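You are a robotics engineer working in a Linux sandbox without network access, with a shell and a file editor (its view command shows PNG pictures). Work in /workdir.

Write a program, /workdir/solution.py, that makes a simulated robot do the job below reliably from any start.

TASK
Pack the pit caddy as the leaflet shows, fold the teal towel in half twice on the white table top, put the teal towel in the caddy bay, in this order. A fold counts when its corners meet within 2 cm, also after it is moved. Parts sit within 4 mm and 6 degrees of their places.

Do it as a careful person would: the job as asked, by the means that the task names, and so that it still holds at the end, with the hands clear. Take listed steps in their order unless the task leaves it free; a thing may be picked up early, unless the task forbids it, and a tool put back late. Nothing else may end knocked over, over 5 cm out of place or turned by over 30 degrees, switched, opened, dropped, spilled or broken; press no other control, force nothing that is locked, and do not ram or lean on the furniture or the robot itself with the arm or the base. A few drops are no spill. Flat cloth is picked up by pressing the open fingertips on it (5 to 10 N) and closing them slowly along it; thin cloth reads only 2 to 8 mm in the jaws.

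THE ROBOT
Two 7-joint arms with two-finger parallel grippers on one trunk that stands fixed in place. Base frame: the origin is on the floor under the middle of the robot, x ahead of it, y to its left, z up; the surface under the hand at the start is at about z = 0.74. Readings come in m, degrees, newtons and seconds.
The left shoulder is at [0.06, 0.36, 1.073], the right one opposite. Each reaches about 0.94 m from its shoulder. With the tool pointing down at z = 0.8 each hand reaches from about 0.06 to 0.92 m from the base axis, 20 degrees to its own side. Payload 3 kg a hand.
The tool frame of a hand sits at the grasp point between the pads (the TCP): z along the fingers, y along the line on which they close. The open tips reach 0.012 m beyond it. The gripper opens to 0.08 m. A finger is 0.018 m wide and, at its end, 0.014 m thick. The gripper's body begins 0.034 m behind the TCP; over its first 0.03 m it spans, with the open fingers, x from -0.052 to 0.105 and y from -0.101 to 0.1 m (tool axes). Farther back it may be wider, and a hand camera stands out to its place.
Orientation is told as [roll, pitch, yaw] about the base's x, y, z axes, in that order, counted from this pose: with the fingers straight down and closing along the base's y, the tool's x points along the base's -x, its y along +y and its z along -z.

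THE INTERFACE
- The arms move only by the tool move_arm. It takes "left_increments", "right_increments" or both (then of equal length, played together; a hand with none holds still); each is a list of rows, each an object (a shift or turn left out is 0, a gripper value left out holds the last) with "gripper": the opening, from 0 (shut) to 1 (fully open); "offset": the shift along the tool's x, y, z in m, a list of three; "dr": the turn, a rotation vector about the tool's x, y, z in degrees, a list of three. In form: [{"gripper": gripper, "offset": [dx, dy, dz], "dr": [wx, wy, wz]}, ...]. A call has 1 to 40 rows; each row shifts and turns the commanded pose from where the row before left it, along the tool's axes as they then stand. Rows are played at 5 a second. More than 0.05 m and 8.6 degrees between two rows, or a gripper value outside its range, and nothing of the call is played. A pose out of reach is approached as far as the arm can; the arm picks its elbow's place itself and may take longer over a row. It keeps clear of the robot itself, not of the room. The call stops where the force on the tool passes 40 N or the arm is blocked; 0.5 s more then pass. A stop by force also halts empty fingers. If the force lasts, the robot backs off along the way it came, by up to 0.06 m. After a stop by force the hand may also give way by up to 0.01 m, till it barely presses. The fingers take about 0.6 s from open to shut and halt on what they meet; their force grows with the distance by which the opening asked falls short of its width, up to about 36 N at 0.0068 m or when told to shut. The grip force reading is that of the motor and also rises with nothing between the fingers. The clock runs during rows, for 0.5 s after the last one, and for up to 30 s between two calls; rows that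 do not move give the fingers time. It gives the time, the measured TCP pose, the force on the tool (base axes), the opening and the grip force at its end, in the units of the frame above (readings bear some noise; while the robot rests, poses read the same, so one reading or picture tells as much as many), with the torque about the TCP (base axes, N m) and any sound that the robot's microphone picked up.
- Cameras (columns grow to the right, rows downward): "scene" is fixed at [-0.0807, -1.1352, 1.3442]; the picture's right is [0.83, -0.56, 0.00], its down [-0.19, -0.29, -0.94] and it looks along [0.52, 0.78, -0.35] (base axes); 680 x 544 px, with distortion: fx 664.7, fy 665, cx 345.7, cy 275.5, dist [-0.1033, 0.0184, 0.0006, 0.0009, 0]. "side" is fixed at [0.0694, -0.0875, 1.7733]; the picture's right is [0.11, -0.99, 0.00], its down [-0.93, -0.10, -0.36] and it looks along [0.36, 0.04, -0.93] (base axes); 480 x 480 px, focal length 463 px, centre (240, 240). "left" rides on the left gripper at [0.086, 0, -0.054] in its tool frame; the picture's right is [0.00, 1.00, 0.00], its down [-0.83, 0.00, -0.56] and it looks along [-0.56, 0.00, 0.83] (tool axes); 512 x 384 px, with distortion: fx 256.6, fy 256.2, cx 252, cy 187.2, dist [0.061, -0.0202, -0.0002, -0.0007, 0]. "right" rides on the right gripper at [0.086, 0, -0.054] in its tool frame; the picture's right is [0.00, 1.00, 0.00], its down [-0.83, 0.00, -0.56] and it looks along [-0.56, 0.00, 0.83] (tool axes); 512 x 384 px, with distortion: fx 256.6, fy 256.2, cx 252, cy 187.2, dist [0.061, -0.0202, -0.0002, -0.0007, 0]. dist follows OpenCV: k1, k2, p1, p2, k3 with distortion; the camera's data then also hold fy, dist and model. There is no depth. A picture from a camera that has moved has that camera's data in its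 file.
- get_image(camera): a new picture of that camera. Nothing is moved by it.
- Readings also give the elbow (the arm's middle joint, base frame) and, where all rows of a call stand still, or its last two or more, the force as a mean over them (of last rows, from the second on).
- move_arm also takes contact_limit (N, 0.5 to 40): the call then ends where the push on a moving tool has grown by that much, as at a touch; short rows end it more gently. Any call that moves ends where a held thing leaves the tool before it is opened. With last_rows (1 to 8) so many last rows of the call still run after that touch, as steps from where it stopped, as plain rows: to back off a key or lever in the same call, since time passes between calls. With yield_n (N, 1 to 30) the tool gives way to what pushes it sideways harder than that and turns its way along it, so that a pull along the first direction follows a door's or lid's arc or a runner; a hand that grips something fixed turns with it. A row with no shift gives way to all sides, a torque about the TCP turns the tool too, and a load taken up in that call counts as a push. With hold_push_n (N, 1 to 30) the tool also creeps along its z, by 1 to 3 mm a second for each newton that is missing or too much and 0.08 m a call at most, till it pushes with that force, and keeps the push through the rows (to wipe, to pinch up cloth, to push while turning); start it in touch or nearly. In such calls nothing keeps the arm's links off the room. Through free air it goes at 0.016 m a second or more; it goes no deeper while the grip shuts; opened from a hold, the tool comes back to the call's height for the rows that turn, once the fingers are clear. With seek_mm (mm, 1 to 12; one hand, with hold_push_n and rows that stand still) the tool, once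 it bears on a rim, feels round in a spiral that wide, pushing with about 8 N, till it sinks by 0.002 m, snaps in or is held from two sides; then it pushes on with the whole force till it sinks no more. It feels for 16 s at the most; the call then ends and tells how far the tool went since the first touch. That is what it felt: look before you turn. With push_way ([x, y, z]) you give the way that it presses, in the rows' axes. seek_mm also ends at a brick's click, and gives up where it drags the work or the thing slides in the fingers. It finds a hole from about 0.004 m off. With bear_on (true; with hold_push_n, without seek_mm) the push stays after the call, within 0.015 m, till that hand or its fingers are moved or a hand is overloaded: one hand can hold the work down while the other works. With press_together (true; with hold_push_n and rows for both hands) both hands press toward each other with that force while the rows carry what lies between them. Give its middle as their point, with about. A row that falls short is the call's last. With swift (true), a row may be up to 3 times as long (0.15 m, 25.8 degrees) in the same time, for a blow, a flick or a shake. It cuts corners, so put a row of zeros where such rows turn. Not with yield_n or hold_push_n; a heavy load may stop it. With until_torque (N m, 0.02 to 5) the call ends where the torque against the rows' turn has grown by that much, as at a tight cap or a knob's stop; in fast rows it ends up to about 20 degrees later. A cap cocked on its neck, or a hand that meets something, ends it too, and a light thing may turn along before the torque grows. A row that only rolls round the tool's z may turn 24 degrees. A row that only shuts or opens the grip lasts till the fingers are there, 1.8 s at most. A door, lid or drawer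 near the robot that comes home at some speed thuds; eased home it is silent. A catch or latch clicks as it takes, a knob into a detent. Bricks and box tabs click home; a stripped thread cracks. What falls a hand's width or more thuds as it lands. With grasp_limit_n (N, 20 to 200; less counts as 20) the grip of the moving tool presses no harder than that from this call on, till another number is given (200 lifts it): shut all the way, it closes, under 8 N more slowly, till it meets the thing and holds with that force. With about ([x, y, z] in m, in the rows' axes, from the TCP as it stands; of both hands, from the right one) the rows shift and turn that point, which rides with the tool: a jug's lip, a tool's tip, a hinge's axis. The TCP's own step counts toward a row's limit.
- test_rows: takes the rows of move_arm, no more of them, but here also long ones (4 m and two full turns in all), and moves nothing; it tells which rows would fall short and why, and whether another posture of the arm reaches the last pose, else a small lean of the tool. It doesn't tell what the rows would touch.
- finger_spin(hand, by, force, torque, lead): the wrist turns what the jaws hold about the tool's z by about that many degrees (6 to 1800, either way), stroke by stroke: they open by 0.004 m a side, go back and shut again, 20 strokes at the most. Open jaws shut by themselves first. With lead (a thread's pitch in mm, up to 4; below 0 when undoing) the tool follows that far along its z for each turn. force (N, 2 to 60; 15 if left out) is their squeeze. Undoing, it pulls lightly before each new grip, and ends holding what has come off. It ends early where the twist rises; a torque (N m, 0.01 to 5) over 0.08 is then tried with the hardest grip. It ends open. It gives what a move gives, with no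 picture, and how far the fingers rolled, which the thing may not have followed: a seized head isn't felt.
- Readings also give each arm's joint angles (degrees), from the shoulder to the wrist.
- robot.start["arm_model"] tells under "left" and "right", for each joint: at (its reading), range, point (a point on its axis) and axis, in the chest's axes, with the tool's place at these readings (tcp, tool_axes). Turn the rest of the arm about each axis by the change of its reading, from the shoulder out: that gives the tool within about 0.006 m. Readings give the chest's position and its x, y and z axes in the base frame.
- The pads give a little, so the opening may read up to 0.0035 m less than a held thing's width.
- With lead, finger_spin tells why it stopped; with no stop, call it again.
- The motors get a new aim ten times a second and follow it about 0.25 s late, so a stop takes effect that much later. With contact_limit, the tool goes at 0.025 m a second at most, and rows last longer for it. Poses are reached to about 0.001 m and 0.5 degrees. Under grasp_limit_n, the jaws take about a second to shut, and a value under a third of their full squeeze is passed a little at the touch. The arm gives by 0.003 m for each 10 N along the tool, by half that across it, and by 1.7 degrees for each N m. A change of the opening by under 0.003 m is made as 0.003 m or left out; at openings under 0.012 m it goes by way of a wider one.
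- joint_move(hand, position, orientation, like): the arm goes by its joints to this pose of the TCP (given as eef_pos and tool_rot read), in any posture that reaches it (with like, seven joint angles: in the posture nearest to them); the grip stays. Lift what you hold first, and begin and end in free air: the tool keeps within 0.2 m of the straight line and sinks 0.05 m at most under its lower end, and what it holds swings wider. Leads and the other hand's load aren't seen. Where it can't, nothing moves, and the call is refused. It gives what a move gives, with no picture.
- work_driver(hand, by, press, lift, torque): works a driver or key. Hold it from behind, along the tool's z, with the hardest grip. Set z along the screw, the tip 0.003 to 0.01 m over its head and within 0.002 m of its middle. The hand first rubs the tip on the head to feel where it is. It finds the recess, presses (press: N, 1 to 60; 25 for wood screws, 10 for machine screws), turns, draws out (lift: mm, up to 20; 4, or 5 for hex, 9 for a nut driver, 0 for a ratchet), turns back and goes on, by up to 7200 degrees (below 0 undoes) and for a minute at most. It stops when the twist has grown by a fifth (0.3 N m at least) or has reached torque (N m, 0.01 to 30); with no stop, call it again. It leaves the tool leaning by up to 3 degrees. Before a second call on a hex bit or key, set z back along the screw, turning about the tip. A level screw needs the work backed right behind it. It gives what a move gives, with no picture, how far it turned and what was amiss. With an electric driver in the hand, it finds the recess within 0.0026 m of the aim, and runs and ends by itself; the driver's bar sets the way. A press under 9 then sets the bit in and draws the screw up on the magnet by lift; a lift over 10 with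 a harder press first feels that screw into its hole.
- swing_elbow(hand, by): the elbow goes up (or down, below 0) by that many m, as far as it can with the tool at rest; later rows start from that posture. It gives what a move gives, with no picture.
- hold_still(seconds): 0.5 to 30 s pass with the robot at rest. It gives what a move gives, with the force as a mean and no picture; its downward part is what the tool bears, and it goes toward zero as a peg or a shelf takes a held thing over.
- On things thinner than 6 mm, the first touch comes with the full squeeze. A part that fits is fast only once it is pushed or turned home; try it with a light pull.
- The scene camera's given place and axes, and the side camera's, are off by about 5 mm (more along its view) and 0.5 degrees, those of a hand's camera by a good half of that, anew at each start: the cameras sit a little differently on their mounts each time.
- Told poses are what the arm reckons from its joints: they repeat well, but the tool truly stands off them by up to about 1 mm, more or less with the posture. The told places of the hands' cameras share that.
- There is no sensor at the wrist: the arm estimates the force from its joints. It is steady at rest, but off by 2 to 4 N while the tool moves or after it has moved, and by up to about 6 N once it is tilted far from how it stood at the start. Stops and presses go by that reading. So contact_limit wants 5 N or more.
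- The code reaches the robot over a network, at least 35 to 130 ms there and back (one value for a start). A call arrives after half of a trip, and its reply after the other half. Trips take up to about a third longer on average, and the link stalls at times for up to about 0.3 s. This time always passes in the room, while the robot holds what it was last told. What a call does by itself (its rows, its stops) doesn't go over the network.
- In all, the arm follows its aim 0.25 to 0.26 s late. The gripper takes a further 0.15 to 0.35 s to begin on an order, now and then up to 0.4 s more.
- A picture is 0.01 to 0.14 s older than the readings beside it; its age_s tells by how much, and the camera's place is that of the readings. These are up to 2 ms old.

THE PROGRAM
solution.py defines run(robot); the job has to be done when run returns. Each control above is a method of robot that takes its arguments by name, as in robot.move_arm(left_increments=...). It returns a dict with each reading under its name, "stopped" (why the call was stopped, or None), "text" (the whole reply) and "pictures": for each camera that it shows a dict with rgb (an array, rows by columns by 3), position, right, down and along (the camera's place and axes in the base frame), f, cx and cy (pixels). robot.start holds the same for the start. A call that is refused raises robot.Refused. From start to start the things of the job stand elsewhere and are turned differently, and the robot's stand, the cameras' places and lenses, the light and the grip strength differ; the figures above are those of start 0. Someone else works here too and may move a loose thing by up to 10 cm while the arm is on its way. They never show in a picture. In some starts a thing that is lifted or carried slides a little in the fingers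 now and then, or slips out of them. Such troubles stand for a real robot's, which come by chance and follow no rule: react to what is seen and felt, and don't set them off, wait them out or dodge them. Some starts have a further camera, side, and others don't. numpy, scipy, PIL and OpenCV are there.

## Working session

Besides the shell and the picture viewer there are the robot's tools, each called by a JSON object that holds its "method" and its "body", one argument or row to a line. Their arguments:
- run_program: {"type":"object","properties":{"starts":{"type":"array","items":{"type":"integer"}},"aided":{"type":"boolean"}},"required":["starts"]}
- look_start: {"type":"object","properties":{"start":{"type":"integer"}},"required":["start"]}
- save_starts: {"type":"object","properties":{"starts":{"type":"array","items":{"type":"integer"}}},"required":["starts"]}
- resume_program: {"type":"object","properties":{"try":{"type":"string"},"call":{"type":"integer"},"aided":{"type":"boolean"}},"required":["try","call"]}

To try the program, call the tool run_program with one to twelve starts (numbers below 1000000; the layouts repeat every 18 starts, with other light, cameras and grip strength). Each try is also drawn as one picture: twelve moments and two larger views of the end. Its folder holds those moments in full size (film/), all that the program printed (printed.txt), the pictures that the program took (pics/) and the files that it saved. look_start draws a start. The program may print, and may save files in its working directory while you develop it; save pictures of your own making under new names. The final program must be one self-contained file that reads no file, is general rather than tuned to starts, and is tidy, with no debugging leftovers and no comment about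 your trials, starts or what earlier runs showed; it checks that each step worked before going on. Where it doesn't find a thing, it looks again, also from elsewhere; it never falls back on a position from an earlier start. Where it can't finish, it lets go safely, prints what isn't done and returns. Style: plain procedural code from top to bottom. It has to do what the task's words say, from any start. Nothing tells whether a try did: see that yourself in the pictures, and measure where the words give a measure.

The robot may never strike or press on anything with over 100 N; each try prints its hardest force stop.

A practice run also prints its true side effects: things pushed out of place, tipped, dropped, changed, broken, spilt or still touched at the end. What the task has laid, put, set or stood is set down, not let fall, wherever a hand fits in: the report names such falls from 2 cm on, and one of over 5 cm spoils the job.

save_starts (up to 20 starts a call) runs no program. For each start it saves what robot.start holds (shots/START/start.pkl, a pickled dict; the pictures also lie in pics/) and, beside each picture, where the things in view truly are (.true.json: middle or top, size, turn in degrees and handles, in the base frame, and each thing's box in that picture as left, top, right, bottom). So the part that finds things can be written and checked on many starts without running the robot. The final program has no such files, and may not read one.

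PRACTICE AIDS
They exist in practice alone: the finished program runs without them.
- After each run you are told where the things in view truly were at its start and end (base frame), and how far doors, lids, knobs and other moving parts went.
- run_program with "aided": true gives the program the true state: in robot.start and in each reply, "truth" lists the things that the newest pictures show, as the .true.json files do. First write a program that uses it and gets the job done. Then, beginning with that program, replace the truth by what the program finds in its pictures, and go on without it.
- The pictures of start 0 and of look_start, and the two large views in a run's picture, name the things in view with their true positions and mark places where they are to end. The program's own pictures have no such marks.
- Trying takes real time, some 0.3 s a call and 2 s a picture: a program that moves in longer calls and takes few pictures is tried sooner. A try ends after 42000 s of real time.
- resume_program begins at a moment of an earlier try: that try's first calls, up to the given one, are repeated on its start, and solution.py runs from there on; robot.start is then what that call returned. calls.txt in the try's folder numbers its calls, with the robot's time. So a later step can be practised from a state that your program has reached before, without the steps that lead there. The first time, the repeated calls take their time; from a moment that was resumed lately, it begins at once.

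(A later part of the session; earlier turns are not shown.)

```bash
cd /workdir && cat src/h_towel_see.py src/i_towel.py
```

```text
# ---------------------------------------------------------------- seeing the towel

TOWEL_LONG, TOWEL_SHORT = 0.389, 0.275
OUTLINE_GAP = 0.002


def plan_view(views, name, low, high, gap, height=0.002):
    """A layer as seen from above on a level: one map for each view, NaN where it doesn't show."""
    xs, ys = np.arange(low[0], high[0], gap), np.arange(low[1], high[1], gap)
    cells = lattice(xs, ys, [state["table"] + height])
    return np.array([sample(layer(view, name), project(view, cells)).reshape(len(xs), len(ys)) for view in views])


def towel_outline(views, low, high, gap=0.001, height=0.002):
    """The outline of the teal patch that the views agree on, counterclockwise; or None."""
    teal = np.nan_to_num(np.fmin.reduce(plan_view(views, "teal", low, high, gap, height)))
    teal = cv2.morphologyEx(cv2.GaussianBlur(teal, (0, 0), 0.8), cv2.MORPH_CLOSE, np.ones((5, 5), np.uint8))
    patches, _ = cv2.findContours(np.uint8(teal > 0.45), cv2.RETR_EXTERNAL, cv2.CHAIN_APPROX_NONE)
    patch = max(patches, key=cv2.contourArea, default=None)
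    if patch is None or cv2.contourArea(patch) * gap ** 2 < 0.001:
        return None
    line = ndimage.gaussian_filter1d(patch[:, 0, ::-1] * gap + np.asarray(low)[:2], 1.5, axis=0, mode="wrap")
    line = line[::int(np.sign(area_of(line)))]
    along = np.r_[0, np.cumsum(length(np.diff(line, axis=0)))]
    return np.c_[tuple(np.interp(np.arange(0, along[-1], OUTLINE_GAP), along, line[:, k]) for k in (0, 1))]


def area_of(outline):
    return np.sum(outline[:, 0] * np.roll(outline[:, 1], -1) - outline[:, 1] * np.roll(outline[:, 0], -1)) / 2


def left_of(way):
    return np.asarray(way)[..., ::-1] * [-1, 1]


def straight_run(points):
    """The line along which these points set out: a point on it, its way, and how far they keep to it."""
    for count in range(8, min(len(points), 30), 2):
        middle = points[2:count].mean(axis=0)
        way = unit((points[2:count] - middle).T @ np.arange(count - 2))
        if count > 8 and np.abs((points[2:count] - middle) @ left_of(way)).max() > 0.0015:
            break
        run = middle, way, count * OUTLINE_GAP
    return run


def flatness(views, tip, inward):
    """How evenly the cloth is shaded behind a corner, from 0 (in folds) to 1 (flat)."""
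    reach, aside = lattice(span(0.012, 0.065, 0.003), span(-25, 25, 5)).T
    points = np.c_[tip + reach[:, None] * direction(heading(inward) + aside), 0 * reach + state["table"] + 0.002]
    shades = [np.log(sample(cv2.GaussianBlur(layer(view, "bright"), (0, 0), 1), project(view, points)) + 0.001)
              for view in views]
    return ramp(np.mean([shade.std() for shade in shades if np.isfinite(shade).all()] or 1), 0.12, 0.06)


def corners_of(outline, views):
    """The outline's pointed places, those first that look most like a corner of the towel."""
    sharp, pointed = (wrap(heading(np.roll(outline, -reach, axis=0) - outline)
                           - heading(outline - np.roll(outline, reach, axis=0))) for reach in (8, 20))
    corners = []
    for index in np.flatnonzero((sharp > 25) & (sharp == ndimage.maximum_filter1d(sharp, 21, mode="wrap"))):
        onward = np.roll(outline, -index, axis=0)
        (a, way_a, run_a), (b, way_b, run_b) = straight_run(onward), straight_run(np.roll(onward[::-1], 1, axis=0))
        angle = (heading(way_b) - heading(way_a)) % 360
        tip = a + way_a * np.linalg.lstsq(np.c_[way_a, -way_b], b - a, rcond=None)[0][0]
        inward = direction(heading(way_a) + angle / 2)
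        square = (np.exp(-((angle - 92) / 18) ** 2) * ramp(length(outline - tip).min(), 0.008, 0.004)
                  * (0.4 + 0.3 * ramp(run_a, 0.016, 0.05) + 0.3 * ramp(run_b, 0.016, 0.05)))
        if square < 0.25:
            tip, inward = onward[0], left_of(unit(onward[12] - onward[-12]))
        flat = flatness(views, tip, inward)
        corners.append({"tip": tip, "inward": inward, "square": square, "flat": flat > 0.4, "index": index,
                        "score": max(square * (0.5 + 0.5 * flat), 0.1 + 0.4 * ramp(pointed[index], 30, 120))})
    return sorted(corners, key=lambda corner: -corner["score"])


def edge_between(outline, first, second):
    """How straight the outline runs from one corner to the other, from 0 to 1."""
    stretch = np.roll(outline, -first["index"], axis=0)[:(second["index"] - first["index"]) % len(outline)]
    off = (stretch - first["tip"]) @ left_of(unit(second["tip"] - first["tip"]))
    return ramp(np.abs(off).max(), 0.035, 0.012)


def rectangle_of(outline):
    """The four corners of the outline's straight sides, counterclockwise from a long side; and its worst stray."""
    corners = cv2.boxPoints(cv2.minAreaRect(np.float32(outline))).astype(float)
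    corners = corners[::int(np.sign(area_of(corners)))]
    if length(corners[1] - corners[0]) < length(corners[2] - corners[1]):
        corners = np.roll(corners, 1, axis=0)
    for _ in range(3):
        normals = left_of(unit(np.roll(corners, -1, axis=0) - corners))
        off = dot(outline[:, None] - corners, normals)
        side = off.argmin(axis=1)
        lines = [cv2.fitLine(np.float32(outline[side == k] * 1000), cv2.DIST_HUBER, 0, 0.01, 0.01).ravel()
                 for k in range(4) if np.sum(side == k) > 5]
        if len(lines) < 4:
            break
        corners = np.array([a[2:] + a[:2] * np.linalg.lstsq(np.c_[a[:2], -b[:2]], b[2:] - a[2:], rcond=None)[0][0]
                            for a, b in zip(np.roll(lines, 1, axis=0), lines)], float) / 1000
    missing = length(outline[:, None] - corners).min(axis=0).max()
    return corners, max(np.abs(off.min(axis=1)).max(), missing * 0.7)


def clean_edge(outline, way):
    """The two corners of a long side of the towel that lies flat to beyond the middle, counterclockwise; or None.

    A hem that was held may be tucked under a little, so only the side that trailed along this way counts,
    unless the towel shows its full width.
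    """
    corners = rectangle_of(outline)[0]
    for first, second in (corners[:2], corners[2:]):
        ahead = unit(second - first)
        along, depth = (outline - first) @ ahead, (outline - first) @ left_of(ahead)
        flanks = [along[(depth > 0.02) & (depth < TOWEL_SHORT / 2 + 0.025) & (side * (along - TOWEL_LONG / 2) > 0)]
                  for side in (-1, 1)]
        if min(map(len, flanks)) < 50 or max(map(np.ptp, flanks)) > 0.02:
            continue
        start, end = map(np.median, flanks)
        base = depth[(depth < 0.1) & (along > start + 0.025) & (along < end - 0.025)]
        trailed = way is not None and left_of(ahead) @ way > 0.7
        if (abs(end - start - TOWEL_LONG) < 0.018 and len(base) and np.abs(base).max() < 0.011
                and -(0.068 if trailed else 0.008) < np.median(depth[depth > 0.19].tolist() or 0) - TOWEL_SHORT < 0.02):
            return first + start * ahead, first + end * ahead
    return None


def loop_of(outline, way, along, across):
    """The middle and the outward way of the folded side that led along this way; None unless the fold is neat.

    Neat is a rectangle of about this size along that side and across it. If the corners of the
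    layers don't meet, one layer stands out and the rectangle is too large.
    """
    corners, stray = rectangle_of(outline)
    sides = np.roll(corners, -1, axis=0) - corners
    lead = (-left_of(unit(sides)) @ way).argmax()
    excess = length(np.roll(sides, -lead, axis=0)) - [along, across] * 2
    if stray > 0.011 or excess.max() > 0.010 or excess.min() < -0.016:
        return None
    outward = unit(-left_of(sides[lead] - sides[lead - 2]))
    return corners.mean(axis=0) + outward * ((corners[lead] + sides[lead] / 2 - corners.mean(axis=0)) @ outward), outward


def edge_near(view, spot, outward):
    """The towel's edge where it is expected at this spot, as seen from near; None if it isn't there."""
    steps = np.arange(-0.025, 0.0251, 0.0005)
    spots = spot + steps[:, None, None] * outward + span(-0.015, 0.015, 0.003)[:, None] * left_of(outward)
    points = np.dstack([spots, np.full(spots.shape[:2], state["table"] + 0.003)])
    teal = np.nan_to_num(sample(layer(view, "teal"), project(view, points))) > 0.45
    if teal[:20].mean() < 0.7 or teal[-20:].mean() > 0.3:
        return None
    return spot + outward * np.median(steps[-1 - teal[::-1].argmax(axis=0)])


def work_area():
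    """The low and high corner of the part of the table where the towel is looked for."""
    x, y = state["walls"] - ROOM
    return np.array([x - 0.30, y - 0.95]), np.array([x + 0.48, y + 0.2])


def centre_of(outline):
    return (outline.min(axis=0) + outline.max(axis=0)) / 2


def chart_table(robot):
    """Notes where the towel and the other heap of cloth lie, and how much room each spot of the table has round it."""
    (x, y), (low, high) = state["walls"] - ROOM, work_area()
    views = [look_from(robot, hand, np.array([x + ahead, y + aside, state["table"] + 0.36, 0, pitch, 0]))
             for hand, ahead, aside, pitch in (("right", 0.0, -0.88, 20), ("right", 0.1, -0.5, 5), ("left", 0.0, -0.3, 20))]
    outline = towel_outline(views, low, high)
    if outline is None:
        raise Unfinished("the towel was not found")
    state["towel"] = centre_of(outline)
    cells = lattice(np.arange(low[0], high[0], 0.01), np.arange(low[1], high[1], 0.01), [state["table"]])
    state["heaps"] = {"shirt": heap_cloud(views, "yellow", cells[cells[:, 1] < y - 0.25], 0.14)}
    bare = np.maximum(*[np.nan_to_num(plan_view(views, name, low, high, 0.01)).max(axis=0) for name in ("white", "teal")])
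    bare = ndimage.binary_closing(bare > 0.4, iterations=2)
    to_things = cKDTree(obstacles()[:, :2]).query(cells[:, :2])[0].reshape(bare.shape)
    state["room"] = np.minimum(ndimage.distance_transform_edt(bare) * 0.02, to_things)


def room_at(spots):
    return np.nan_to_num(sample(state["room"].T, (spots[..., :2] - work_area()[0]) / 0.01))


def stand_back(robot):
    """Takes the hands up and away from each other, and raises the elbows."""
    aims = state["aim"]
    apart = min(aims["left"][1] - aims["right"][1] - 0.34, 0)
    ways = {hand: [np.r_[aims[hand][0], aims[hand][1] + share * apart * (hand == "right"),
                         max(aims[hand][2], state["table"] + height), aims[hand][3:]]
                   for share, height in ((0.3, 0.16), (1, SAFE_HEIGHT))] for hand in HANDS}
    if move(robot, ways):
        for hand in HANDS[::-1] * 2:
            go(robot, hand, ways[hand][1], step=0.02)
    for hand in HANDS:
        note(robot.swing_elbow(hand=hand, by=0.2))


def see_towel(robot):
    """Looks at the towel from two sides; returns its outline and its likely corners."""
    for _ in range(3):
        stand_back(robot)
        x, y = np.clip(state["towel"], [0.45, -0.4], [0.6, 0.15])
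        if move(robot, abreast({hand: np.array([x - 0.09 * side, y + 0.145 * side, state["table"] + 0.36, 0, -3, -90 * side])
                                for hand, side in SIDE.items()}), opening=0.08):
            park(robot)
        views = [look(robot, hand) for hand in HANDS]
        outline, expected = towel_outline(views, *work_area()), state["towel"]
        if outline is None:
            chart_table(robot)
            continue
        state["towel"] = centre_of(outline)
        if abs(state["towel"][1] - expected[1]) + np.ptp(outline[:, 1]) / 2 < 0.25:
            break
    if outline is None:
        raise Unfinished("the towel was not found")
    return outline, corners_of(outline, views)


# ---------------------------------------------------------------- handling the towel

NIP_OPENING, NIP_PUSH, FINGERTIP = 0.05, 6, np.array([0.018, 0.014, 0.012])
NIP_PITCHES = (-15, 12)


def fingertips_down(spot, yaw, pitch):
    """The poses at which the lowest line of the fingertips lies on the table, midway over the spot."""
    spot, yaw, pitch = np.asarray(spot, float), np.asarray(yaw, float), np.asarray(pitch, float)
    edge, (cos, sin) = np.sign(pitch) * FINGERTIP[0] / 2, np.moveaxis(direction(pitch), -1, 0)
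    place = spot - direction(yaw) * (edge * cos - FINGERTIP[2] * sin)[..., None]
    height = state["table"] + FINGERTIP[2] * cos + edge * sin
    return np.stack(np.broadcast_arrays(place[..., 0], place[..., 1], height, 0.0, pitch, yaw), -1)


def abreast(goals, starts=None):
    """Ways to the goals on which two hands swing round each other, so that neither crosses the other's place."""
    ways = {hand: segment((starts or state["aim"])[hand], goal, 5) for hand, goal in goals.items()}
    if len(goals) == 2:
        middles, gaps = (ways["left"] + ways["right"])[:, :2] / 2, (ways["left"] - ways["right"])[[0, -1], :2]
        halves = direction(90 + segment(*wrap(heading(gaps) - 90), 5)) * segment(*length(gaps), 5)[:, None] / 2
        for hand in goals:
            ways[hand][:, :2] = middles + SIDE[hand] * halves
    return {hand: way[1:] for hand, way in ways.items()}


def corner_nips(hand, corner, facing):
    """Poses for pinching a corner, with the hand facing about that way.

    On a flat corner one fingertip stands near the tip and the other one farther in. Where the cloth
    lies in folds, they close across the tip, so that they catch nothing else.
    """
    if corner["flat"]:
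        closings = heading(corner["inward"]) + np.array([-44, 0, 44]) * (1 if corner["square"] > 0.25 else 0.6)
        spots = corner["tip"] + 0.017 * corner["inward"] + direction(closings) * (NIP_OPENING + FINGERTIP[1]) / 2
    else:
        closings = heading(corner["inward"]) + np.array([65, 90, 115])
        spots = np.tile(corner["tip"] + 0.026 * corner["inward"], (3, 1))
    yaws = wrist_yaw(hand, spots, facing + wrap(closings - 90 - facing, 180))[0]
    return np.vstack([fingertips_down(spots, yaws, pitch) for pitch in NIP_PITCHES])


def free_hands(poses, cloud, opening=NIP_OPENING, margin=0.012):
    return all(clearance(raised(pose, 0.003), opening, cloud) > margin for pose in poses)


def nip(robot, hand, pose, slide=0.0):
    """Presses the open fingertips on the cloth, pinches it up and takes them off the table.

    With a slide of 1 the finger on the tool's -y side stays put and the other one goes the whole way.
    """
    go(robot, hand, raised(pose, 0.03), step=0.03)
    trust_readings(hand)
    if go(robot, hand, raised(pose, 0.005), contact_limit=8) == "out of reach":
        return False
    for _ in range(4):
        count = int(np.ceil(state["width"][hand] / 0.005 - 0.1))
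        openings = np.linspace(state["width"][hand], 0, count + 1)[1:]
        rows = [{"gripper": float(opening / 0.08), "offset": [0, -slide * state["width"][hand] / count / 2, 0]}
                for opening in openings]
        reply = robot.move_arm(**{hand + "_increments": [{}] * 3 + rows + [{}]}, hold_push_n=NIP_PUSH - slide,
                               push_way=(-UP @ tool_axes(pose)).tolist(), grasp_limit_n=200)
        note(reply, exact=[hand])
        if not reply["stopped"]:
            break
    go(robot, hand, raised(state["aim"][hand], 0.006), opening=0)
    return has_cloth(hand)


def has_cloth(hand, layers=2):
    """Whether at least so many layers of cloth lie between the fingers."""
    return {2: 0.0013, 4: 0.0032}[layers] < state["width"][hand] < 0.03


def leave_cloth(robot, hands, opening=0.06):
    if hands:
        note(robot.move_arm(**{hand + "_increments": [{"gripper": opening / 0.08}] for hand in hands}))
        move(robot, {hand: [raised(state["aim"][hand], 0.06)] for hand in hands}, step=0.02)


def take_cloth(robot, poses):
    """Pinches the cloth with each hand at its pose; lets go again unless all of them get hold of it."""
    for hand, pose in poses.items():
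        for _ in range(3):
            if nip(robot, hand, pose):
                break
            leave_cloth(robot, [hand], NIP_OPENING)
        else:
            leave_cloth(robot, list(poses))
            return False
    return True


def pair_merit(outline, first, second):
    """How much it promises to lift the towel by these two corners.

    The ends of a long side are best, above all of the side that trailed when the towel was last laid.
    """
    gap = second["tip"] - first["tip"]
    aimed = max(corner["square"] * ramp(abs(abs(wrap(heading(way) - heading(corner["inward"]))) - 45), 28, 12)
                for corner, way in ((first, gap), (second, -gap)))
    joined = 0.6 * aimed + 0.4 * max(edge_between(outline, first, second), edge_between(outline, second, first))
    merit = np.interp(length(gap), [0.1, 0.4], [0.15, 0.5])
    merit += joined * np.interp(length(gap), [0.12, 0.24, 0.29, 0.33, 0.4, 0.42], [0, 0.35, 0.35, 0.8, 0.8, 0])
    if state["way"] is not None and unit(first["inward"] + second["inward"]) @ state["way"] > 0.7 and joined > 0.6:
        merit *= 1.5 if length(gap) > TOWEL_SHORT + 0.03 else 0.5
    return merit


def plan_lift(robot, outline, corners):
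    """Chooses two corners to lift the towel by, or else one; returns each hand's corner and pose.

    A little chance is mixed in, so that a choice that leads nowhere isn't made over and over.
    """
    plans, cloud = [], obstacles()
    corners = [(corner, corner["score"] * state["dice"].uniform(0.75, 1.25)) for corner in corners[:7]]
    for (left, left_score), (right, right_score) in permutations(corners, 2):
        gap = left["tip"] - right["tip"]
        if length(gap) > 0.12 and abs(heading(gap) - 90) < 62:
            facings, picks = {"left": heading(-gap), "right": heading(gap)}, dict(zip(HANDS, (left, right)))
            poses = {hand: corner_nips(hand, picks[hand], facings[hand])[order]
                     for hand, order in zip(HANDS, lattice(range(6), range(6)).T)}
            loads = effort({hand: np.stack([poses[hand], raised(poses[hand], 0.12)], 1) for hand in HANDS}, apart=0.11)
            square = sum(direction(2 * (poses[hand][:, 5] - facings[hand]))[:, 0] for hand in HANDS)
            merits = left_score * right_score * pair_merit(outline, left, right) * (0.8 + 0.1 * square)
            plans += [(merits[k], loads[k], picks, {hand: poses[hand][k] for hand in HANDS}) for k in range(len(loads))]
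    for hand, (corner, score), facing in product(HANDS, corners, (-90, 90)):
        plans += [(0.07 * score, effort({hand: np.array([pose, raised(pose, 0.12)])}), {hand: corner}, {hand: pose})
                  for pose in corner_nips(hand, corner, facing)]
    tests = Counter()
    for _, load, picks, poses in sorted(plans, key=lambda plan: -plan[0] * (1 - 0.35 * plan[1])):
        if load < 1 and tests[len(poses)] < 10 and free_hands(poses.values(), cloud):
            tests[len(poses)] += 1
            if len(poses) == 1:
                hop(robot, {OTHER[hand]: rest_pose(OTHER[hand]) for hand in poses})
            if can_approach(robot, poses):
                return picks, poses
    return {}, {}


def approach(poses, height=0.26):
    """The ways on which the hands, from high over the table, come to hover over these poses."""
    ways = abreast({hand: at_height(pose, height) for hand, pose in poses.items()})
    return {hand: np.array([*ways[hand], raised(pose, 0.12)]) for hand, pose in poses.items()}


def can_approach(robot, poses):
    ways = approach(poses)
    return effort(ways) < 1.05 and in_reach(robot, {hand: [*ways[hand], raised(poses[hand], 0.003)] for hand in poses})


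# Hanging cloth is laid along a course: how far the hands have travelled, and how high the fingertips are.
# A frame tells where: the place at which the hands' middle ends, the heading square to the line between
# the hands, and the lead, which is 1 if they travel along that heading and -1 if against it.

def travel(frames):
    return direction(frames[..., 2]) * frames[..., 3:]


def free_frames(headings, leads, course, width):
    """The frames in which cloth of this width lands on the bare table, with a cost for lack of room."""
    x, y = state["walls"] - ROOM
    frames = lattice(span(x - 0.14, x + 0.31, 0.025), span(y - 0.66, y - 0.16, 0.025), headings, leads)
    rim = lattice(np.linspace(-course[-1, 0], 0.04, 5), np.linspace(-width / 2, width / 2, 5))
    ahead = travel(frames)[:, None]
    room = room_at(frames[:, None, :2] + ahead * rim[:, :1] + left_of(ahead) * rim[:, 1:]).min(axis=1)
    return frames[room > 0.01], 4 * np.maximum(0.08 - room[room > 0.01], 0)


def lay_ways(frames, pitches, spacing, course):
    ahead, ways = travel(frames)[:, None], {}
    for hand, pitch in pitches.items():
        spots = (frames[:, None, :2] + ahead * (course[:, :1] - course[-1, 0])
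                 + left_of(direction(frames[:, 2:3])) * SIDE[hand] * spacing / 2)
        yaw = wrist_yaw(hand, frames, frames[:, 2] - 90 * SIDE[hand])[0]
        ways[hand] = fingertips_down(spots, yaw[:, None], pitch) + course[:, 1:] * np.eye(6)[2]
        ways[hand][..., :2] = spots
    return ways


def rate_lays(frames, costs, pitches, spacing, course, apart=0.09):
    """The frames that the arms can manage, each with its cost and the hands' ways."""
    if not len(frames):
        return []
    ways = lay_ways(frames, pitches, spacing, course)
    idle = {hand: np.broadcast_to(state["aim"][hand], (len(frames), len(course), 6)) for hand in HANDS}
    loads = effort({**idle, **ways}, apart)
    return [(costs[k] + max(loads[k], 0.3) - 0.002 * sum(pitches.values()), frames[k],
             {hand: ways[hand][k] for hand in ways}) for k in np.flatnonzero(loads < 1.1)]


def lay_down(robot, lays, hands):
    """Lays the hanging cloth in the best of the rated ways that is free and in reach; False if there is none."""
    cloud, tried = obstacles(), []
    for _, frame, ways in sorted(lays, key=lambda lay: lay[0])[:1500]:
        if len(tried) > 14 or any(length((frame - other) * [1, 1, 0.003, 1]) < 0.04 for other in tried):
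            continue
        if all(free_hands(way[:0:-1], cloud) for way in ways.values()):
            tried.append(frame)
            lead_in = abreast({hand: way[0] for hand, way in ways.items()})
            if (effort(lead_in) < max(effort(ways), 0.95) + 0.2
                    and in_reach(robot, {hand: [*lead_in[hand], *ways[hand][1:]] for hand in hands})):
                state.update(way=travel(frame), towel=frame[:2].copy())
                return not (move(robot, lead_in, step=0.02)
                            or move(robot, {hand: way[1:] for hand, way in ways.items()}, step=0.014))
    return False


def give_up(robot):
    """Lowers whatever cloth the hands hold to the table and leaves it there."""
    hands = [hand for hand in HANDS if has_cloth(hand)]
    for height in np.arange(0.03, SAFE_HEIGHT, 0.03) if hands else ():
        lowered = {hand: [at_height(state["aim"][hand], height)] for hand in hands}
        if all(free_hands(way, obstacles()) for way in lowered.values()):
            move(robot, lowered, step=0.02)
            state["towel"] = np.mean([state["aim"][hand][:2] for hand in hands], axis=0)
            break
    leave_cloth(robot, hands)
    state.update(folds=0, way=None)


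def lift(robot, hands, height):
    """Lifts the cloth gently; False if a hand has lost it."""
    move(robot, {hand: [at_height(state["aim"][hand], height)] for hand in hands}, step=0.018)
    return all(has_cloth(hand) for hand in hands)


def pull_taut(robot, widest):
    """Moves the hands apart till the cloth between them is straight; returns their distance."""
    def apart(by, **options):
        way = np.r_[unit((state["aim"]["left"] - state["aim"]["right"])[:2]), 0, 0, 0, 0]
        move(robot, {hand: [state["aim"][hand] + way * SIDE[hand] * by / 2] for hand in HANDS}, **options)

    def spacing():
        return length((state["pose"]["left"] - state["pose"]["right"])[:2])

    apart(widest - spacing(), step=0.005, contact_limit=5)
    apart(-0.008)
    return spacing()


def hang_out(robot, hands):
    """Holds the towel up over the middle of the free table and shakes it out; returns the hands' distance."""
    half = max(length((state["aim"]["left"] - state["aim"]["right"])[:2]) - 0.01, 0.17) / 2 if len(hands) == 2 else 0.05
    y, z = state["walls"][1] - ROOM[1] - 0.42, state["table"] + (0.4 if len(hands) == 2 else 0.48)
    poses = {hand: np.array([0.48, y + SIDE[hand] * half, z, 0, -15, -90 * SIDE[hand]]) for hand in hands}
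    if not move(robot, abreast(poses), step=0.03):
        move(robot, {hand: [pose + [0.06, 0, 0.09, 0, 0, 0], pose] * 4 for hand, pose in poses.items()}, step=0.14, swift=True)
    return pull_taut(robot, 0.46) if len(hands) == 2 else 0.0


def spread_once(robot, outline, corners):
    """Lifts the towel by two corners, or else by one, shakes it and lays it out again."""
    picks, poses = plan_lift(robot, outline, corners)
    if not poses or move(robot, approach(poses), opening=NIP_OPENING) or not take_cloth(robot, poses):
        return
    hands, state["folds"] = list(poses), 0
    hem = -sum(SIDE[hand] * picks[hand]["inward"] @ direction(poses[hand][5] + 90) for hand in hands if picks[hand]["flat"])
    spacing = hang_out(robot, hands) if lift(robot, hands, 0.2) else 0.0
    hang = np.interp(spacing, [0, 0.1, 0.26, 0.33], [0.45, 0.35, TOWEL_LONG - 0.054, TOWEL_SHORT - 0.054])
    for share in (1.0, 0.85, 0.6) if all(map(has_cloth, hands)) else ():
        course = np.array([[0, hang + 0.015], [0, hang - 0.004], [0.3 * hang * share, 0.83 * hang],
                           [(hang + 0.04) * share, 0.035]])
        headings = np.arange(-48, 49, 12) if spacing else np.arange(-180, 180, 15)
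        frames, costs = free_frames(headings, [np.sign(hem)] if abs(hem) > 0.5 else [-1, 1], course, max(spacing + 0.05, 0.2))
        costs += 0.003 * np.abs(wrap(frames[:, 2] - (0 if spacing > TOWEL_SHORT else 90), 180))
        lays = [lay for pitches in lattice(*[NIP_PITCHES] * len(hands))
                for lay in rate_lays(frames, costs, dict(zip(hands, pitches)), spacing, course)]
        if lay_down(robot, lays, hands):
            state["towel"] -= state["way"] * hang / 2
            return leave_cloth(robot, hands)
    give_up(robot)
```

```bash
cd /workdir && cat src/j_fold.py src/y_run.py; cat w/dev.py w/e3.py
```

```text
# ---------------------------------------------------------------- folding the towel
# Each fold is made by lifting the towel along its fold line, so that the halves hang side by side,
# and sweeping it down on the table with the fold leading.

STRIP, PACKET = (TOWEL_LONG + 0.003, TOWEL_SHORT / 2), (TOWEL_SHORT / 2 + 0.002, TOWEL_LONG / 2 + 0.007)
SWEEP_SLIP = 0.004  # The half that lands on top gains this much in the sweep.
RIDGE_LIFT, RIDGE_REACH, RIDGE_TIPS, RIDGE_SLOPE = 0.085, 0.108, 0.05, 17
GATE = np.array([BAY[0], -CADDY_HALF[1] - 0.065])
SCOOP_OPENING, SCOOP_ROLL = 0.03, 7


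def sweep_course(hang, end):
    return np.array([[0, hang + 0.025], [0.8 * hang, 0.72 * hang], [1.45 * hang, end + 0.01], [1.45 * hang + 0.02, end]])


def ridge_ways(first, loop, outward):
    """The poses for the second fold: one hand pinches the loop and lifts it, the other takes the ridge that rises."""
    second, out = OTHER[first], np.concatenate([outward, np.zeros(outward.shape[:-1] + (4,))], -1)
    pinch = fingertips_down(loop + 0.004 * outward, wrist_yaw(first, loop, heading(-outward))[0], -15)
    take = raised(fingertips_down(loop - RIDGE_REACH * outward,
                                  wrist_yaw(second, loop, heading(outward))[0], -33), RIDGE_TIPS)
    lifted = pinch + [0, 0, RIDGE_LIFT, 0, -5, 0]
    return {first: np.stack([pinch, lifted, lifted], -2),
            second: np.stack([raised(take, 0.06) - 0.07 * out, raised(take, 0.04) - 0.04 * out, take], -2)}


def ridge_effort(first, loop, outward):
    crossed = np.maximum(-SIDE[first] * outward[..., 1] - 0.35, 0)
    return effort(ridge_ways(first, loop, outward)) + 10 * crossed


def strip_lays(leads, pitches, spacing):
    """The ways of laying the first fold, rated also by how well the second one can follow."""
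    course = sweep_course(TOWEL_SHORT / 2 - 0.02, 0.012)
    frames, costs = free_frames(np.arange(-60, 61, 10), leads, course, TOWEL_LONG + 0.02)
    if len(frames):
        later = np.min([ridge_effort(hand, frames[:, :2] + 0.015 * travel(frames), travel(frames)) for hand in HANDS], 0)
        behind = frames[:, None, :2] + np.array([[-0.28], [-0.2], [0.12]]) * travel(frames)[:, None]
        crowded = cKDTree(obstacles()).query(np.insert(behind, 2, state["table"] + 0.1, axis=2))[0].min(axis=1) < 0.05
        costs += 2 * np.maximum(later, 0.6) + 2 * (later > 1) + crowded
    return rate_lays(frames, costs, pitches, spacing, course)


def fold_along(robot, first, second):
    """Folds the spread towel along its length, given the corners of its flat side; False if the arms can't."""
    inward, cloud = left_of(unit(second - first)), obstacles()
    ends = dict(zip(HANDS, sorted((first, second), key=lambda end: -end[1])))
    across = unit(ends["left"] - ends["right"])
    onward = np.sign(-left_of(across) @ inward)

    def pose_at(hand, edge, pitch):
        spot = edge - SIDE[hand] * across * 0.012
        return fingertips_down(spot, wrist_yaw(hand, spot, heading(across) - 90 - 90 * SIDE[hand])[0], pitch)

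    def poses_for(pitches, depth):
        return {hand: pose_at(hand, ends[hand] + depth * inward, pitches[hand]) for hand in HANDS}

    options = [dict(zip(HANDS, pitches)) for pitches in lattice(NIP_PITCHES, NIP_PITCHES)]
    for pitches in sorted(options, key=lambda pitches: max(effort(approach(poses_for(pitches, STRIP[1]))), 0.6)):
        lays = strip_lays([-1, 1], pitches, TOWEL_LONG - 0.04)
        poses = poses_for(pitches, STRIP[1])
        if lays and free_hands(poses.values(), cloud) and can_approach(robot, poses):
            break
    else:
        return False
    lead = min(lays, key=lambda lay: lay[0] + 0.4 * (lay[1][3] != onward))[1][3]
    depth = TOWEL_SHORT / 2 - SWEEP_SLIP * lead * onward
    if move(robot, approach(poses_for(pitches, depth)), opening=NIP_OPENING):
        return True
    for hand in HANDS:
        view, outward = look(robot, hand), SIDE[hand] * across
        edge, base = edge_near(view, ends[hand] + depth * inward, outward), edge_near(view, ends[hand] - 0.03 * outward, -inward)
        if edge is None or base is None:
            return True
        poses[hand] = pose_at(hand, edge + 0.7 * inward * ((base - ends[hand]) @ inward), pitches[hand])
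    if not take_cloth(robot, poses):
        return True
    if lift(robot, HANDS, 0.185):
        spacing = pull_taut(robot, TOWEL_LONG)
        if all(map(has_cloth, HANDS)) and lay_down(robot, strip_lays([lead], pitches, spacing), HANDS):
            leave_cloth(robot, HANDS)
            state.update(folds=1, towel=state["towel"] - 0.05 * state["way"])
            return True
    give_up(robot)
    return True


def packet_lays(pitches, spacing):
    """The ways of laying the second fold so that it points at the end of the caddy's bay."""
    course = sweep_course(TOWEL_LONG / 2 - 0.022, 0.014)
    before, aside, askew, lead = lattice(span(0.07, 0.19, 0.02), span(-0.04, 0.1, 0.02), np.arange(-30, 31, 10), [-1, 1]).T
    way = direction(state["caddy"][2] + 90 + askew)
    ends = in_caddy(GATE)[:2] - way * before[:, None] - left_of(way) * aside[:, None]
    frames = np.c_[ends, heading(way * lead[:, None]), lead]
    rim = lattice(np.linspace(-course[-1, 0], 0, 4), [-0.08, 0.08])
    room = room_at(ends[:, None] + way[:, None] * rim[:, :1] + left_of(way)[:, None] * rim[:, 1:]).min(axis=1)
    swing = np.abs(frames[:, 2] + 90 - heading(state["aim"]["left"] - state["aim"]["right"]) % 360)
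    costs = 0.006 * np.abs(askew) + 0.5 * np.abs(aside) / before + 0.001 * np.abs(wrap(swing)) + 3 * np.abs(before - 0.12)
    fit = (room > 0.01) & (np.abs(frames[:, 2]) < 115) & (np.abs(aside) < 0.6 * before)
    return rate_lays(frames[fit], costs[fit], pitches, spacing, course, apart=0.04)


def take_ridge(robot, first, loop, outward):
    """Gets hold of the strip's fold line with both hands and brings it level; False if a hand misses."""
    second, ways = OTHER[first], ridge_ways(first, loop, outward)
    if not nip(robot, first, ways[first][0]) or not has_cloth(first, 4) or go(robot, first, ways[first][1], step=0.01):
        return False
    for lower in (0.0, 0.012):
        if go(robot, second, *raised(ways[second][1:], -lower), step=0.025, opening=0.08):
            return False
        note(robot.move_arm(**{second + "_increments": [{"gripper": part} for part in (0.7, 0.45, 0.2, 0.0)]}))
        if has_cloth(second, 4):
            pivot, pose = state["aim"][first], state["aim"][second]
            tilt = Rotation.from_rotvec(np.r_[left_of(outward), 0] * RIDGE_SLOPE, degrees=True).as_matrix()
            level = pose_from(pivot[:3] + tilt @ (pose[:3] - pivot[:3]), tilt @ tool_axes(pose))
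            level[5] = pose[5]
            return not move(robot, {first: [raised(pivot, 0.135)], second: [raised(level, 0.135)]}, step=0.015)
        set_jaws(robot, second, 0.08)
    return False


def fold_across(robot, loop, outward):
    """Folds the strip in half, given the middle of its folded side; False if the arms can't."""
    cloud = obstacles()
    for first in sorted(HANDS, key=lambda hand: ridge_effort(hand, loop, outward)):
        ways = ridge_ways(first, loop, outward)
        lead_in = approach({hand: raised(way[0], 0 if hand == first else -0.1) for hand, way in ways.items()}, 0.17)
        if (ridge_effort(first, loop, outward) < 1.15 and effort(lead_in) < 1.15
                and all(free_hands([*lead_in[hand], *ways[hand]], cloud, 0.08) for hand in HANDS)
                and in_reach(robot, {hand: [*lead_in[hand], *raised(ways[hand], 0.003)] for hand in HANDS})):
            break
    else:
        return False
    if move(robot, lead_in, opening=NIP_OPENING):
        return True
    seen = edge_near(look(robot, first), loop, outward)
    if seen is None:
        return True
    if take_ridge(robot, first, seen, outward) and all(has_cloth(hand, 4) for hand in HANDS):
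        aims = state["aim"]
        lays = packet_lays({hand: aims[hand][4] for hand in HANDS}, length((aims["left"] - aims["right"])[:2]))
        if lay_down(robot, lays, HANDS):
            leave_cloth(robot, HANDS)
            state.update(folds=2, towel=state["towel"] - 0.08 * state["way"])
            return True
    give_up(robot)
    return True


def fold_towel(robot):
    """Spreads the towel till it lies flat and folds it twice, starting anew whenever a fold isn't neat."""
    while state["rounds"] < 30:
        state["rounds"] += 1
        outline, corners = see_towel(robot)
        strip = loop_of(outline, state["way"], *STRIP) if state["folds"] == 1 else None
        edge = clean_edge(outline, None if state["folds"] else state["way"])
        if not (strip and fold_across(robot, *strip)) and not (edge and fold_along(robot, *edge)):
            spread_once(robot, outline, corners)
        if state["folds"] == 2:
            return
    raise Unfinished("the towel could not be folded neatly")


# ---------------------------------------------------------------- putting the towel away

def see_packet(robot):
    """Looks straight down at the folded towel and the caddy; returns the towel's outline, or None."""
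    stand_back(robot)
    x, y = state["towel"]
    for ahead in (0.055, 0.11):
        place = np.r_[max(x + ahead, 0.42), (2 * y + state["caddy"][1]) / 3, state["table"] + SAFE_HEIGHT]
        view = look_from(robot, "left", np.r_[place, 0, 25, 0])
        outline = towel_outline([view], *work_area(), height=0.004)
        if outline is not None and follow_caddy(view):
            state["towel"] = centre_of(outline)
            break
    return outline


def draw_packet(robot, loop, outward, course):
    """Scoops up the packet's fold and draws it along a course of places in the caddy's frame and heights.

    Most of the packet stays on what it lies on, which keeps the layers together.
    """
    roll = np.radians(SCOOP_ROLL)
    spots = np.array([in_caddy(spot)[:2] for spot in course[:, :2]])
    yaws = segment(wrap(heading(outward) - 90), state["caddy"][2], len(course) + 1)[1:]

    def way_for(loop, pitch):
        scoop = fingertips_down(loop + outward * (0.0095 - SCOOP_OPENING / 2), wrap(heading(outward) - 90), pitch)
        scoop += [0, 0, roll * (SCOOP_OPENING / 2 + FINGERTIP[2]), -SCOOP_ROLL, 0, 0]
        scoop[2] += CADDY_FLOOR * (np.abs(caddy_spots(loop)) < CADDY_HALF).all()
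        return np.vstack([scoop, fingertips_down(spots, yaws, pitch) + course[:, 2:] * np.eye(6)[2]])

    cloud = obstacles()
    for pitch in sorted((-15, 12, 20), key=lambda pitch: max(effort({"left": way_for(loop, pitch)}), 0.5)):
        way = way_for(loop, pitch)
        if free_hands(way, cloud, SCOOP_OPENING, 0.002) and in_reach(robot, {"left": [raised(way[0], 0.12), *way]}):
            break
    else:
        return False
    if hop(robot, {"left": raised(way[0], 0.12)}, opening=SCOOP_OPENING):
        return False
    loop = edge_near(look(robot, "left"), loop, outward)
    if loop is None:
        return False
    way = way_for(loop, pitch)
    done = nip(robot, "left", way[0], slide=1.0) and has_cloth("left", 4)
    if done:
        done = not go(robot, "left", raised(state["aim"]["left"], 0.01), *way[1:], step=0.012) and has_cloth("left")
        state["way"] = direction(state["aim"]["left"][5] + 90)
    leave_cloth(robot, ["left"], 0.026)
    return done


def stow_towel(robot):
    """Draws the packet up to the bay's end, looks at it again and draws it in; False if it isn't neat."""
    lined_up = False
    for _ in range(7):
        outline = see_packet(robot)
        packet = None if outline is None else loop_of(outline, state["way"], *PACKET)
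        if packet is None:
            return False
        if (np.abs(caddy_spots(outline) - BAY) < BAY_HALF + 0.002).all():
            return True
        grip = caddy_spots(packet[0] - 0.02 * packet[1])
        if lined_up:
            over = np.array([[-0.165, 0.07], [-0.14, 0.085], [-0.10, 0.085], [-0.04, 0.055], [0.02, 0.035], [0.086, 0.018]])
            course = np.c_[np.full(len(over), BAY[0]), over][over[:, 0] > min(grip[1] + 0.015, 0.08)]
        else:
            goal = np.r_[GATE[0], max(GATE[1] - 0.02, grip[1] + 0.05)]
            course = np.c_[grip + np.outer([0.25, 0.7, 1], goal - grip), [0.09, 0.05, 0.014]]
        if draw_packet(robot, *packet, course):
            state["towel"], lined_up = state["aim"]["left"][:2] - 0.08 * state["way"], True
    raise Unfinished("the folded towel could not be put into the bay")


def pack_towel(robot):
    chart_table(robot)
    fold_towel(robot)
    while not stow_towel(robot):
        state["folds"] = 0
        fold_towel(robot)


def run(robot):
    state.update(aim={}, pose={}, width={}, mount={}, table=0.74, seats=make_seats(), parts=[], heaps={},
                 folds=0, way=None, rounds=0, dice=np.random.default_rng(0))
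    note(robot.start)
    try:
        first_looks(robot)
        pack_caddy(robot)
        pack_towel(robot)
    except Unfinished as trouble:
        print("Not done:", trouble)
    park(robot)


# ---------------- DEV instrumentation (not part of the final program)
import pickle as _pk, time as _tm, traceback as _tb, sys as _sys
np.set_printoptions(suppress=True, precision=4, linewidth=250)
_D = {"n": 0, "depth": 0, "looks": 0}
def _fmt(x):
    if isinstance(x, dict):
        if "foot" in x: return "<%s %s %s z%s y%.0f%s>" % (x["colour"], x["kind"], (x["foot"]*1000).round(1), np.degrees(x["axes"][:2,2]).round(1), heading(x["axes"][:,0]), " s%.2f" % x["score"] if "score" in x else "")
        if "raw" in x: return "view%s" % x.get("id", "")
        if "spot" in x: return "seat(%s %s %.3f)" % (x["colour"], x["kind"], x["rest"])
        return "{" + ",".join("%s:%s" % (k, _fmt(v)) for k, v in x.items()) + "}"
    if isinstance(x, np.ndarray): return str(x.round(4)) if x.size < 13 else "arr%s" % (x.shape,)
    if isinstance(x, (list, tuple)): return "[" + ", ".join(map(_fmt, x[:12])) + "]"
    if isinstance(x, (float, np.floating)): return "%.4g" % x
    if hasattr(x, "move_arm"): return ""
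    return str(x)
def log(*a):
    with open("log.txt", "a") as f: f.write("%4d %6.1f %s%s\n" % (_D["n"], state.get("reply", {}).get("t", 0), " " * _D["depth"], " ".join(map(_fmt, a))))
def _wrap(name, args=True, pre=False, extra=None):
    f = globals().get(name)
    if f is None: return
    def g(*a, **k):
        if pre: log(">", name, *(a if args else ()))
        _D["depth"] += 1; t = _tm.process_time()
        try: r = f(*a, **k)
        finally: _D["depth"] -= 1
        log(name, *(a if args and not pre else ()), "->", r, *(extra() if extra else ()), "cpu%.1f" % (_tm.process_time() - t) if _tm.process_time() - t > 1 else "")
        return r
    globals()[name] = g
_look = look
def look(robot, hand):
    v = _look(robot, hand); _D["looks"] += 1; v["id"] = "%d%s" % (_D["n"], hand[0])
    p = _D["pic"]
    with open("looks%s.pkl" % (_D["looks"] // 100 or ""), "ab") as f:
        _pk.dump(dict(n=_D["n"], hand=hand, by=_sys._getframe(1).f_code.co_name, pic={k: x for k, x in p.items() if k != "rgb"}, png=cv2.imencode(".png", p["rgb"])[1], pose=v["pose"], width=state["width"][hand], mount=state["mount"].get(hand), truth=_D.get("truth"),
                      state={k: x for k, x in state.items() if k not in ("views", "reply", "heaps")}), f)
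    return v
class _Robot:
    def __init__(s, r): s.r = r; s.start = r.start; s.Refused = r.Refused
    def __getattr__(s, name):
        f = getattr(s.r, name)
        def g(**k):
            _D["n"] += 1
            try: r = f(**k)
            except s.Refused as e: log("REFUSED", name, str(e)[:200]); raise
            if "truth" in r: _D["truth"] = r["truth"]
            if name == "get_image": _D["pic"] = r["pictures"][k["camera"]]
            elif name == "swing_elbow": log("SWING", k, r["left_elbow"], r["right_elbow"])
            elif name == "test_rows":
                if "fall short" in r["text"]: log("short:", r["text"][:130].replace("\n", " "))
            else:
                snd = [l for l in r["text"].splitlines() if "sound" in l.lower() or "heard" in l.lower()]
                extra = [l for l in r["text"].splitlines() if "out of reach" in l or (l.split(":")[0] not in r and not l.startswith(("chest", "left_", "right_", "t:")))]
                if extra and not r.get("stopped"): log("TEXT", " | ".join(extra)[:400])
                if r.get("stopped") or snd or "contact_limit" in k or "hold_push_n" in k:
                    log("STOP" if r.get("stopped") else "move", str(r.get("stopped")).replace("the force on the tool changed by as much as was asked","touch")[:330], snd, *[(h[0], np.array(r[h + "_eef_pos"]), np.array(r[h + "_force"]), r[h + "_gripper_width"], *((np.array(r[h + "_torque"]), np.array(r[h + "_tool_rot"])) if "hold_push_n" in k else ())) for h in HANDS if h + "_increments" in k])
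            return r
        return g
for _n in ("find_caddy", "find_leaflet", "find_mount", "nothing_moved", "in_reach"): _wrap(_n, args=False)
for _n in ("refit_caddy",): _wrap(_n)
for _n in ("check_grip", "set_jaws"): _wrap(_n)
_wrap("plan_transfer", args=False)
for _n in ("fill_seat", "pick_up", "insert", "shift", "set_down"): _wrap(_n, pre=True)
_wrap("survey", extra=lambda: (len(state["views"]), state["parts"]))
_pl = part_likeness
def part_likeness(views, part, *a, **k):
    r = _pl(views, part, *a, **k)
    if _sys._getframe(1).f_code.co_name in ("pick_up", "fill_seat") or (_sys._getframe(1).f_code.co_name == "nothing_moved" and r < 0.5): log("likeness", views, part, r)
    return r
_run = run
def run(robot):
    try: _run(_Robot(robot))
    except Exception: log(_tb.format_exc()); print(_tb.format_exc()[-600:])
    log("END", [s["filled"] for s in state["seats"]]); _pk.dump({k: x for k, x in state.items() if k not in ("views", "reply")}, open("state.pkl", "wb"))
    print("calls", _D["n"], "looks", _D["looks"], "filled", sum(s["filled"] for s in state["seats"]))
for _n in ("plan_lift", "clean_edge"): _wrap(_n, args=False)
_wrap("lay_down", args=False, extra=lambda: (state["way"], state["aim"]["left"].round(2), state["aim"]["right"].round(2)))
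_wrap("nip", extra=lambda: (state["width"],))
for _n in ("pull_taut", "edge_near"): _wrap(_n)
for _n in ("fold_along", "fold_across", "take_ridge", "draw_packet", "give_up"): _wrap(_n, pre=True)
_wrap("spread_once", args=False, pre=True)
_lo = loop_of
def loop_of(o, *a):
    r = _lo(o, *a); c, st = rectangle_of(o); log("RECT", (length(np.roll(c, -1, 0) - c) * 1000).round(), round(st * 1000, 1), "->", r); return r

_wrap("take_corner", args=False)
def plane_img(v, lo, hi, res=.001):
    P = np.stack(np.broadcast_arrays(np.arange(hi[0], lo[0], -res)[:, None], np.arange(hi[1], lo[1], -res)[None], .742), -1)
    uv = project(v, P).astype(np.float32)
    return np.uint8(255 * np.clip(cv2.remap(v["rgb"], uv[..., 0], uv[..., 1], cv2.INTER_CUBIC)[:, :, ::-1] * .7, 0, 1) ** .7).copy()
def save_img(tag, im):
    _D["snaps"] = _D.get("snaps", 0) + 1; cv2.imwrite("s%02d_%s.png" % (_D["snaps"], tag), im)
def truth_corners():
    t = [t for t in (_D.get("truth") or []) if "towel" in t["name"]]
    return np.array(t[0]["own_corners"]) if t else None
def draw_outline(views, o, tag="see"):
    mid = (o.min(0) + o.max(0)) / 2; lo, hi, res = mid - .26, mid + .26, .0012
    im = plane_img(min(views, key=lambda v: length(v["at"][:2] - mid)), lo, hi, res)
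    px = lambda p: (int((hi[1] - p[1]) / res), int((hi[0] - p[0]) / res))
    for p in o[::2]: cv2.circle(im, px(p), 0, (0, 255, 255), -1)
    for c in corners_of(o, views)[:7]:
        cv2.line(im, px(c["tip"]), px(c["tip"] + .03 * c["inward"]), (0, 0, 255), 1); cv2.putText(im, "%.2f%s" % (c["score"], "f" * int(c["flat"])), px(c["tip"] - .02 * c["inward"] + [0, .015]), 0, .45, (0, 0, 200), 1)
    tc = truth_corners()
    if tc is not None:
        for k, p in enumerate(tc): cv2.circle(im, px(p), 3, (255, 0, 255), 1); cv2.putText(im, str(k), px(p + [0, -.005, 0]), 0, .4, (255, 0, 255), 1)
        log("TRUE", tc.ravel(), np.array([length(tc[i] - tc[j]) for i, j in ((0, 1), (1, 2), (2, 3), (3, 0), (0, 2), (1, 3))]).round(3))
    cv2.putText(im, "n%d mid %.2f %.2f area %.4f" % (_D["n"], *mid, area_of(o)), (4, im.shape[0] - 6), 0, .45, (255, 0, 0), 1)
    save_img(tag, im)
_to = towel_outline
def towel_outline(views, *a, **k):
    o = _to(views, *a, **k)
    if o is not None and _sys._getframe(1).f_code.co_name in ("see_towel", "see_packet"): draw_outline(views, o)
    return o

_pl2 = plan_lift
def plan_lift(robot, o, cs):
    picks, poses = _pl2(robot, o, cs)
    name = "s%02d_see.png" % _D["snaps"]; im = cv2.imread(name); hi = centre_of(o) + .26
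    px = lambda p: (int((hi[1] - p[1]) / .0012), int((hi[0] - p[0]) / .0012))
    for p in poses.values():
        for s in (-1, 1): cv2.circle(im, px(p[:2] + s * .032 * direction(p[5] + 90)), 5, (255, 255, 255), 2)
    cv2.imwrite(name, im); return picks, poses

def scene_snap(robot, tag):
    im = robot.get_image(camera="scene")["pictures"]["scene"]["rgb"][:, :, ::-1]
    cv2.imwrite("h%02d_%s.jpg" % (_D.get("snaps", 0), tag), im)
_mv = move
def move(robot, ways, *a, **k):
    if k.get("swift") and _D.get("shake_snaps"): scene_snap(robot, "a")
    return _mv(robot, ways, *a, **k)
_ho = hang_out
def hang_out(robot, hands):
    r = _ho(robot, hands); log("HANG", r, state["width"])
    if _D.get("shake_snaps"): scene_snap(robot, "b")
    return r

# ---- batch: fewer rounds
_ft = pack_towel
def pack_towel(robot):
    state["rounds"] = 18; log("PACKED"); _D["shake_snaps"] = True
    _ft(robot); log("DONE")
```

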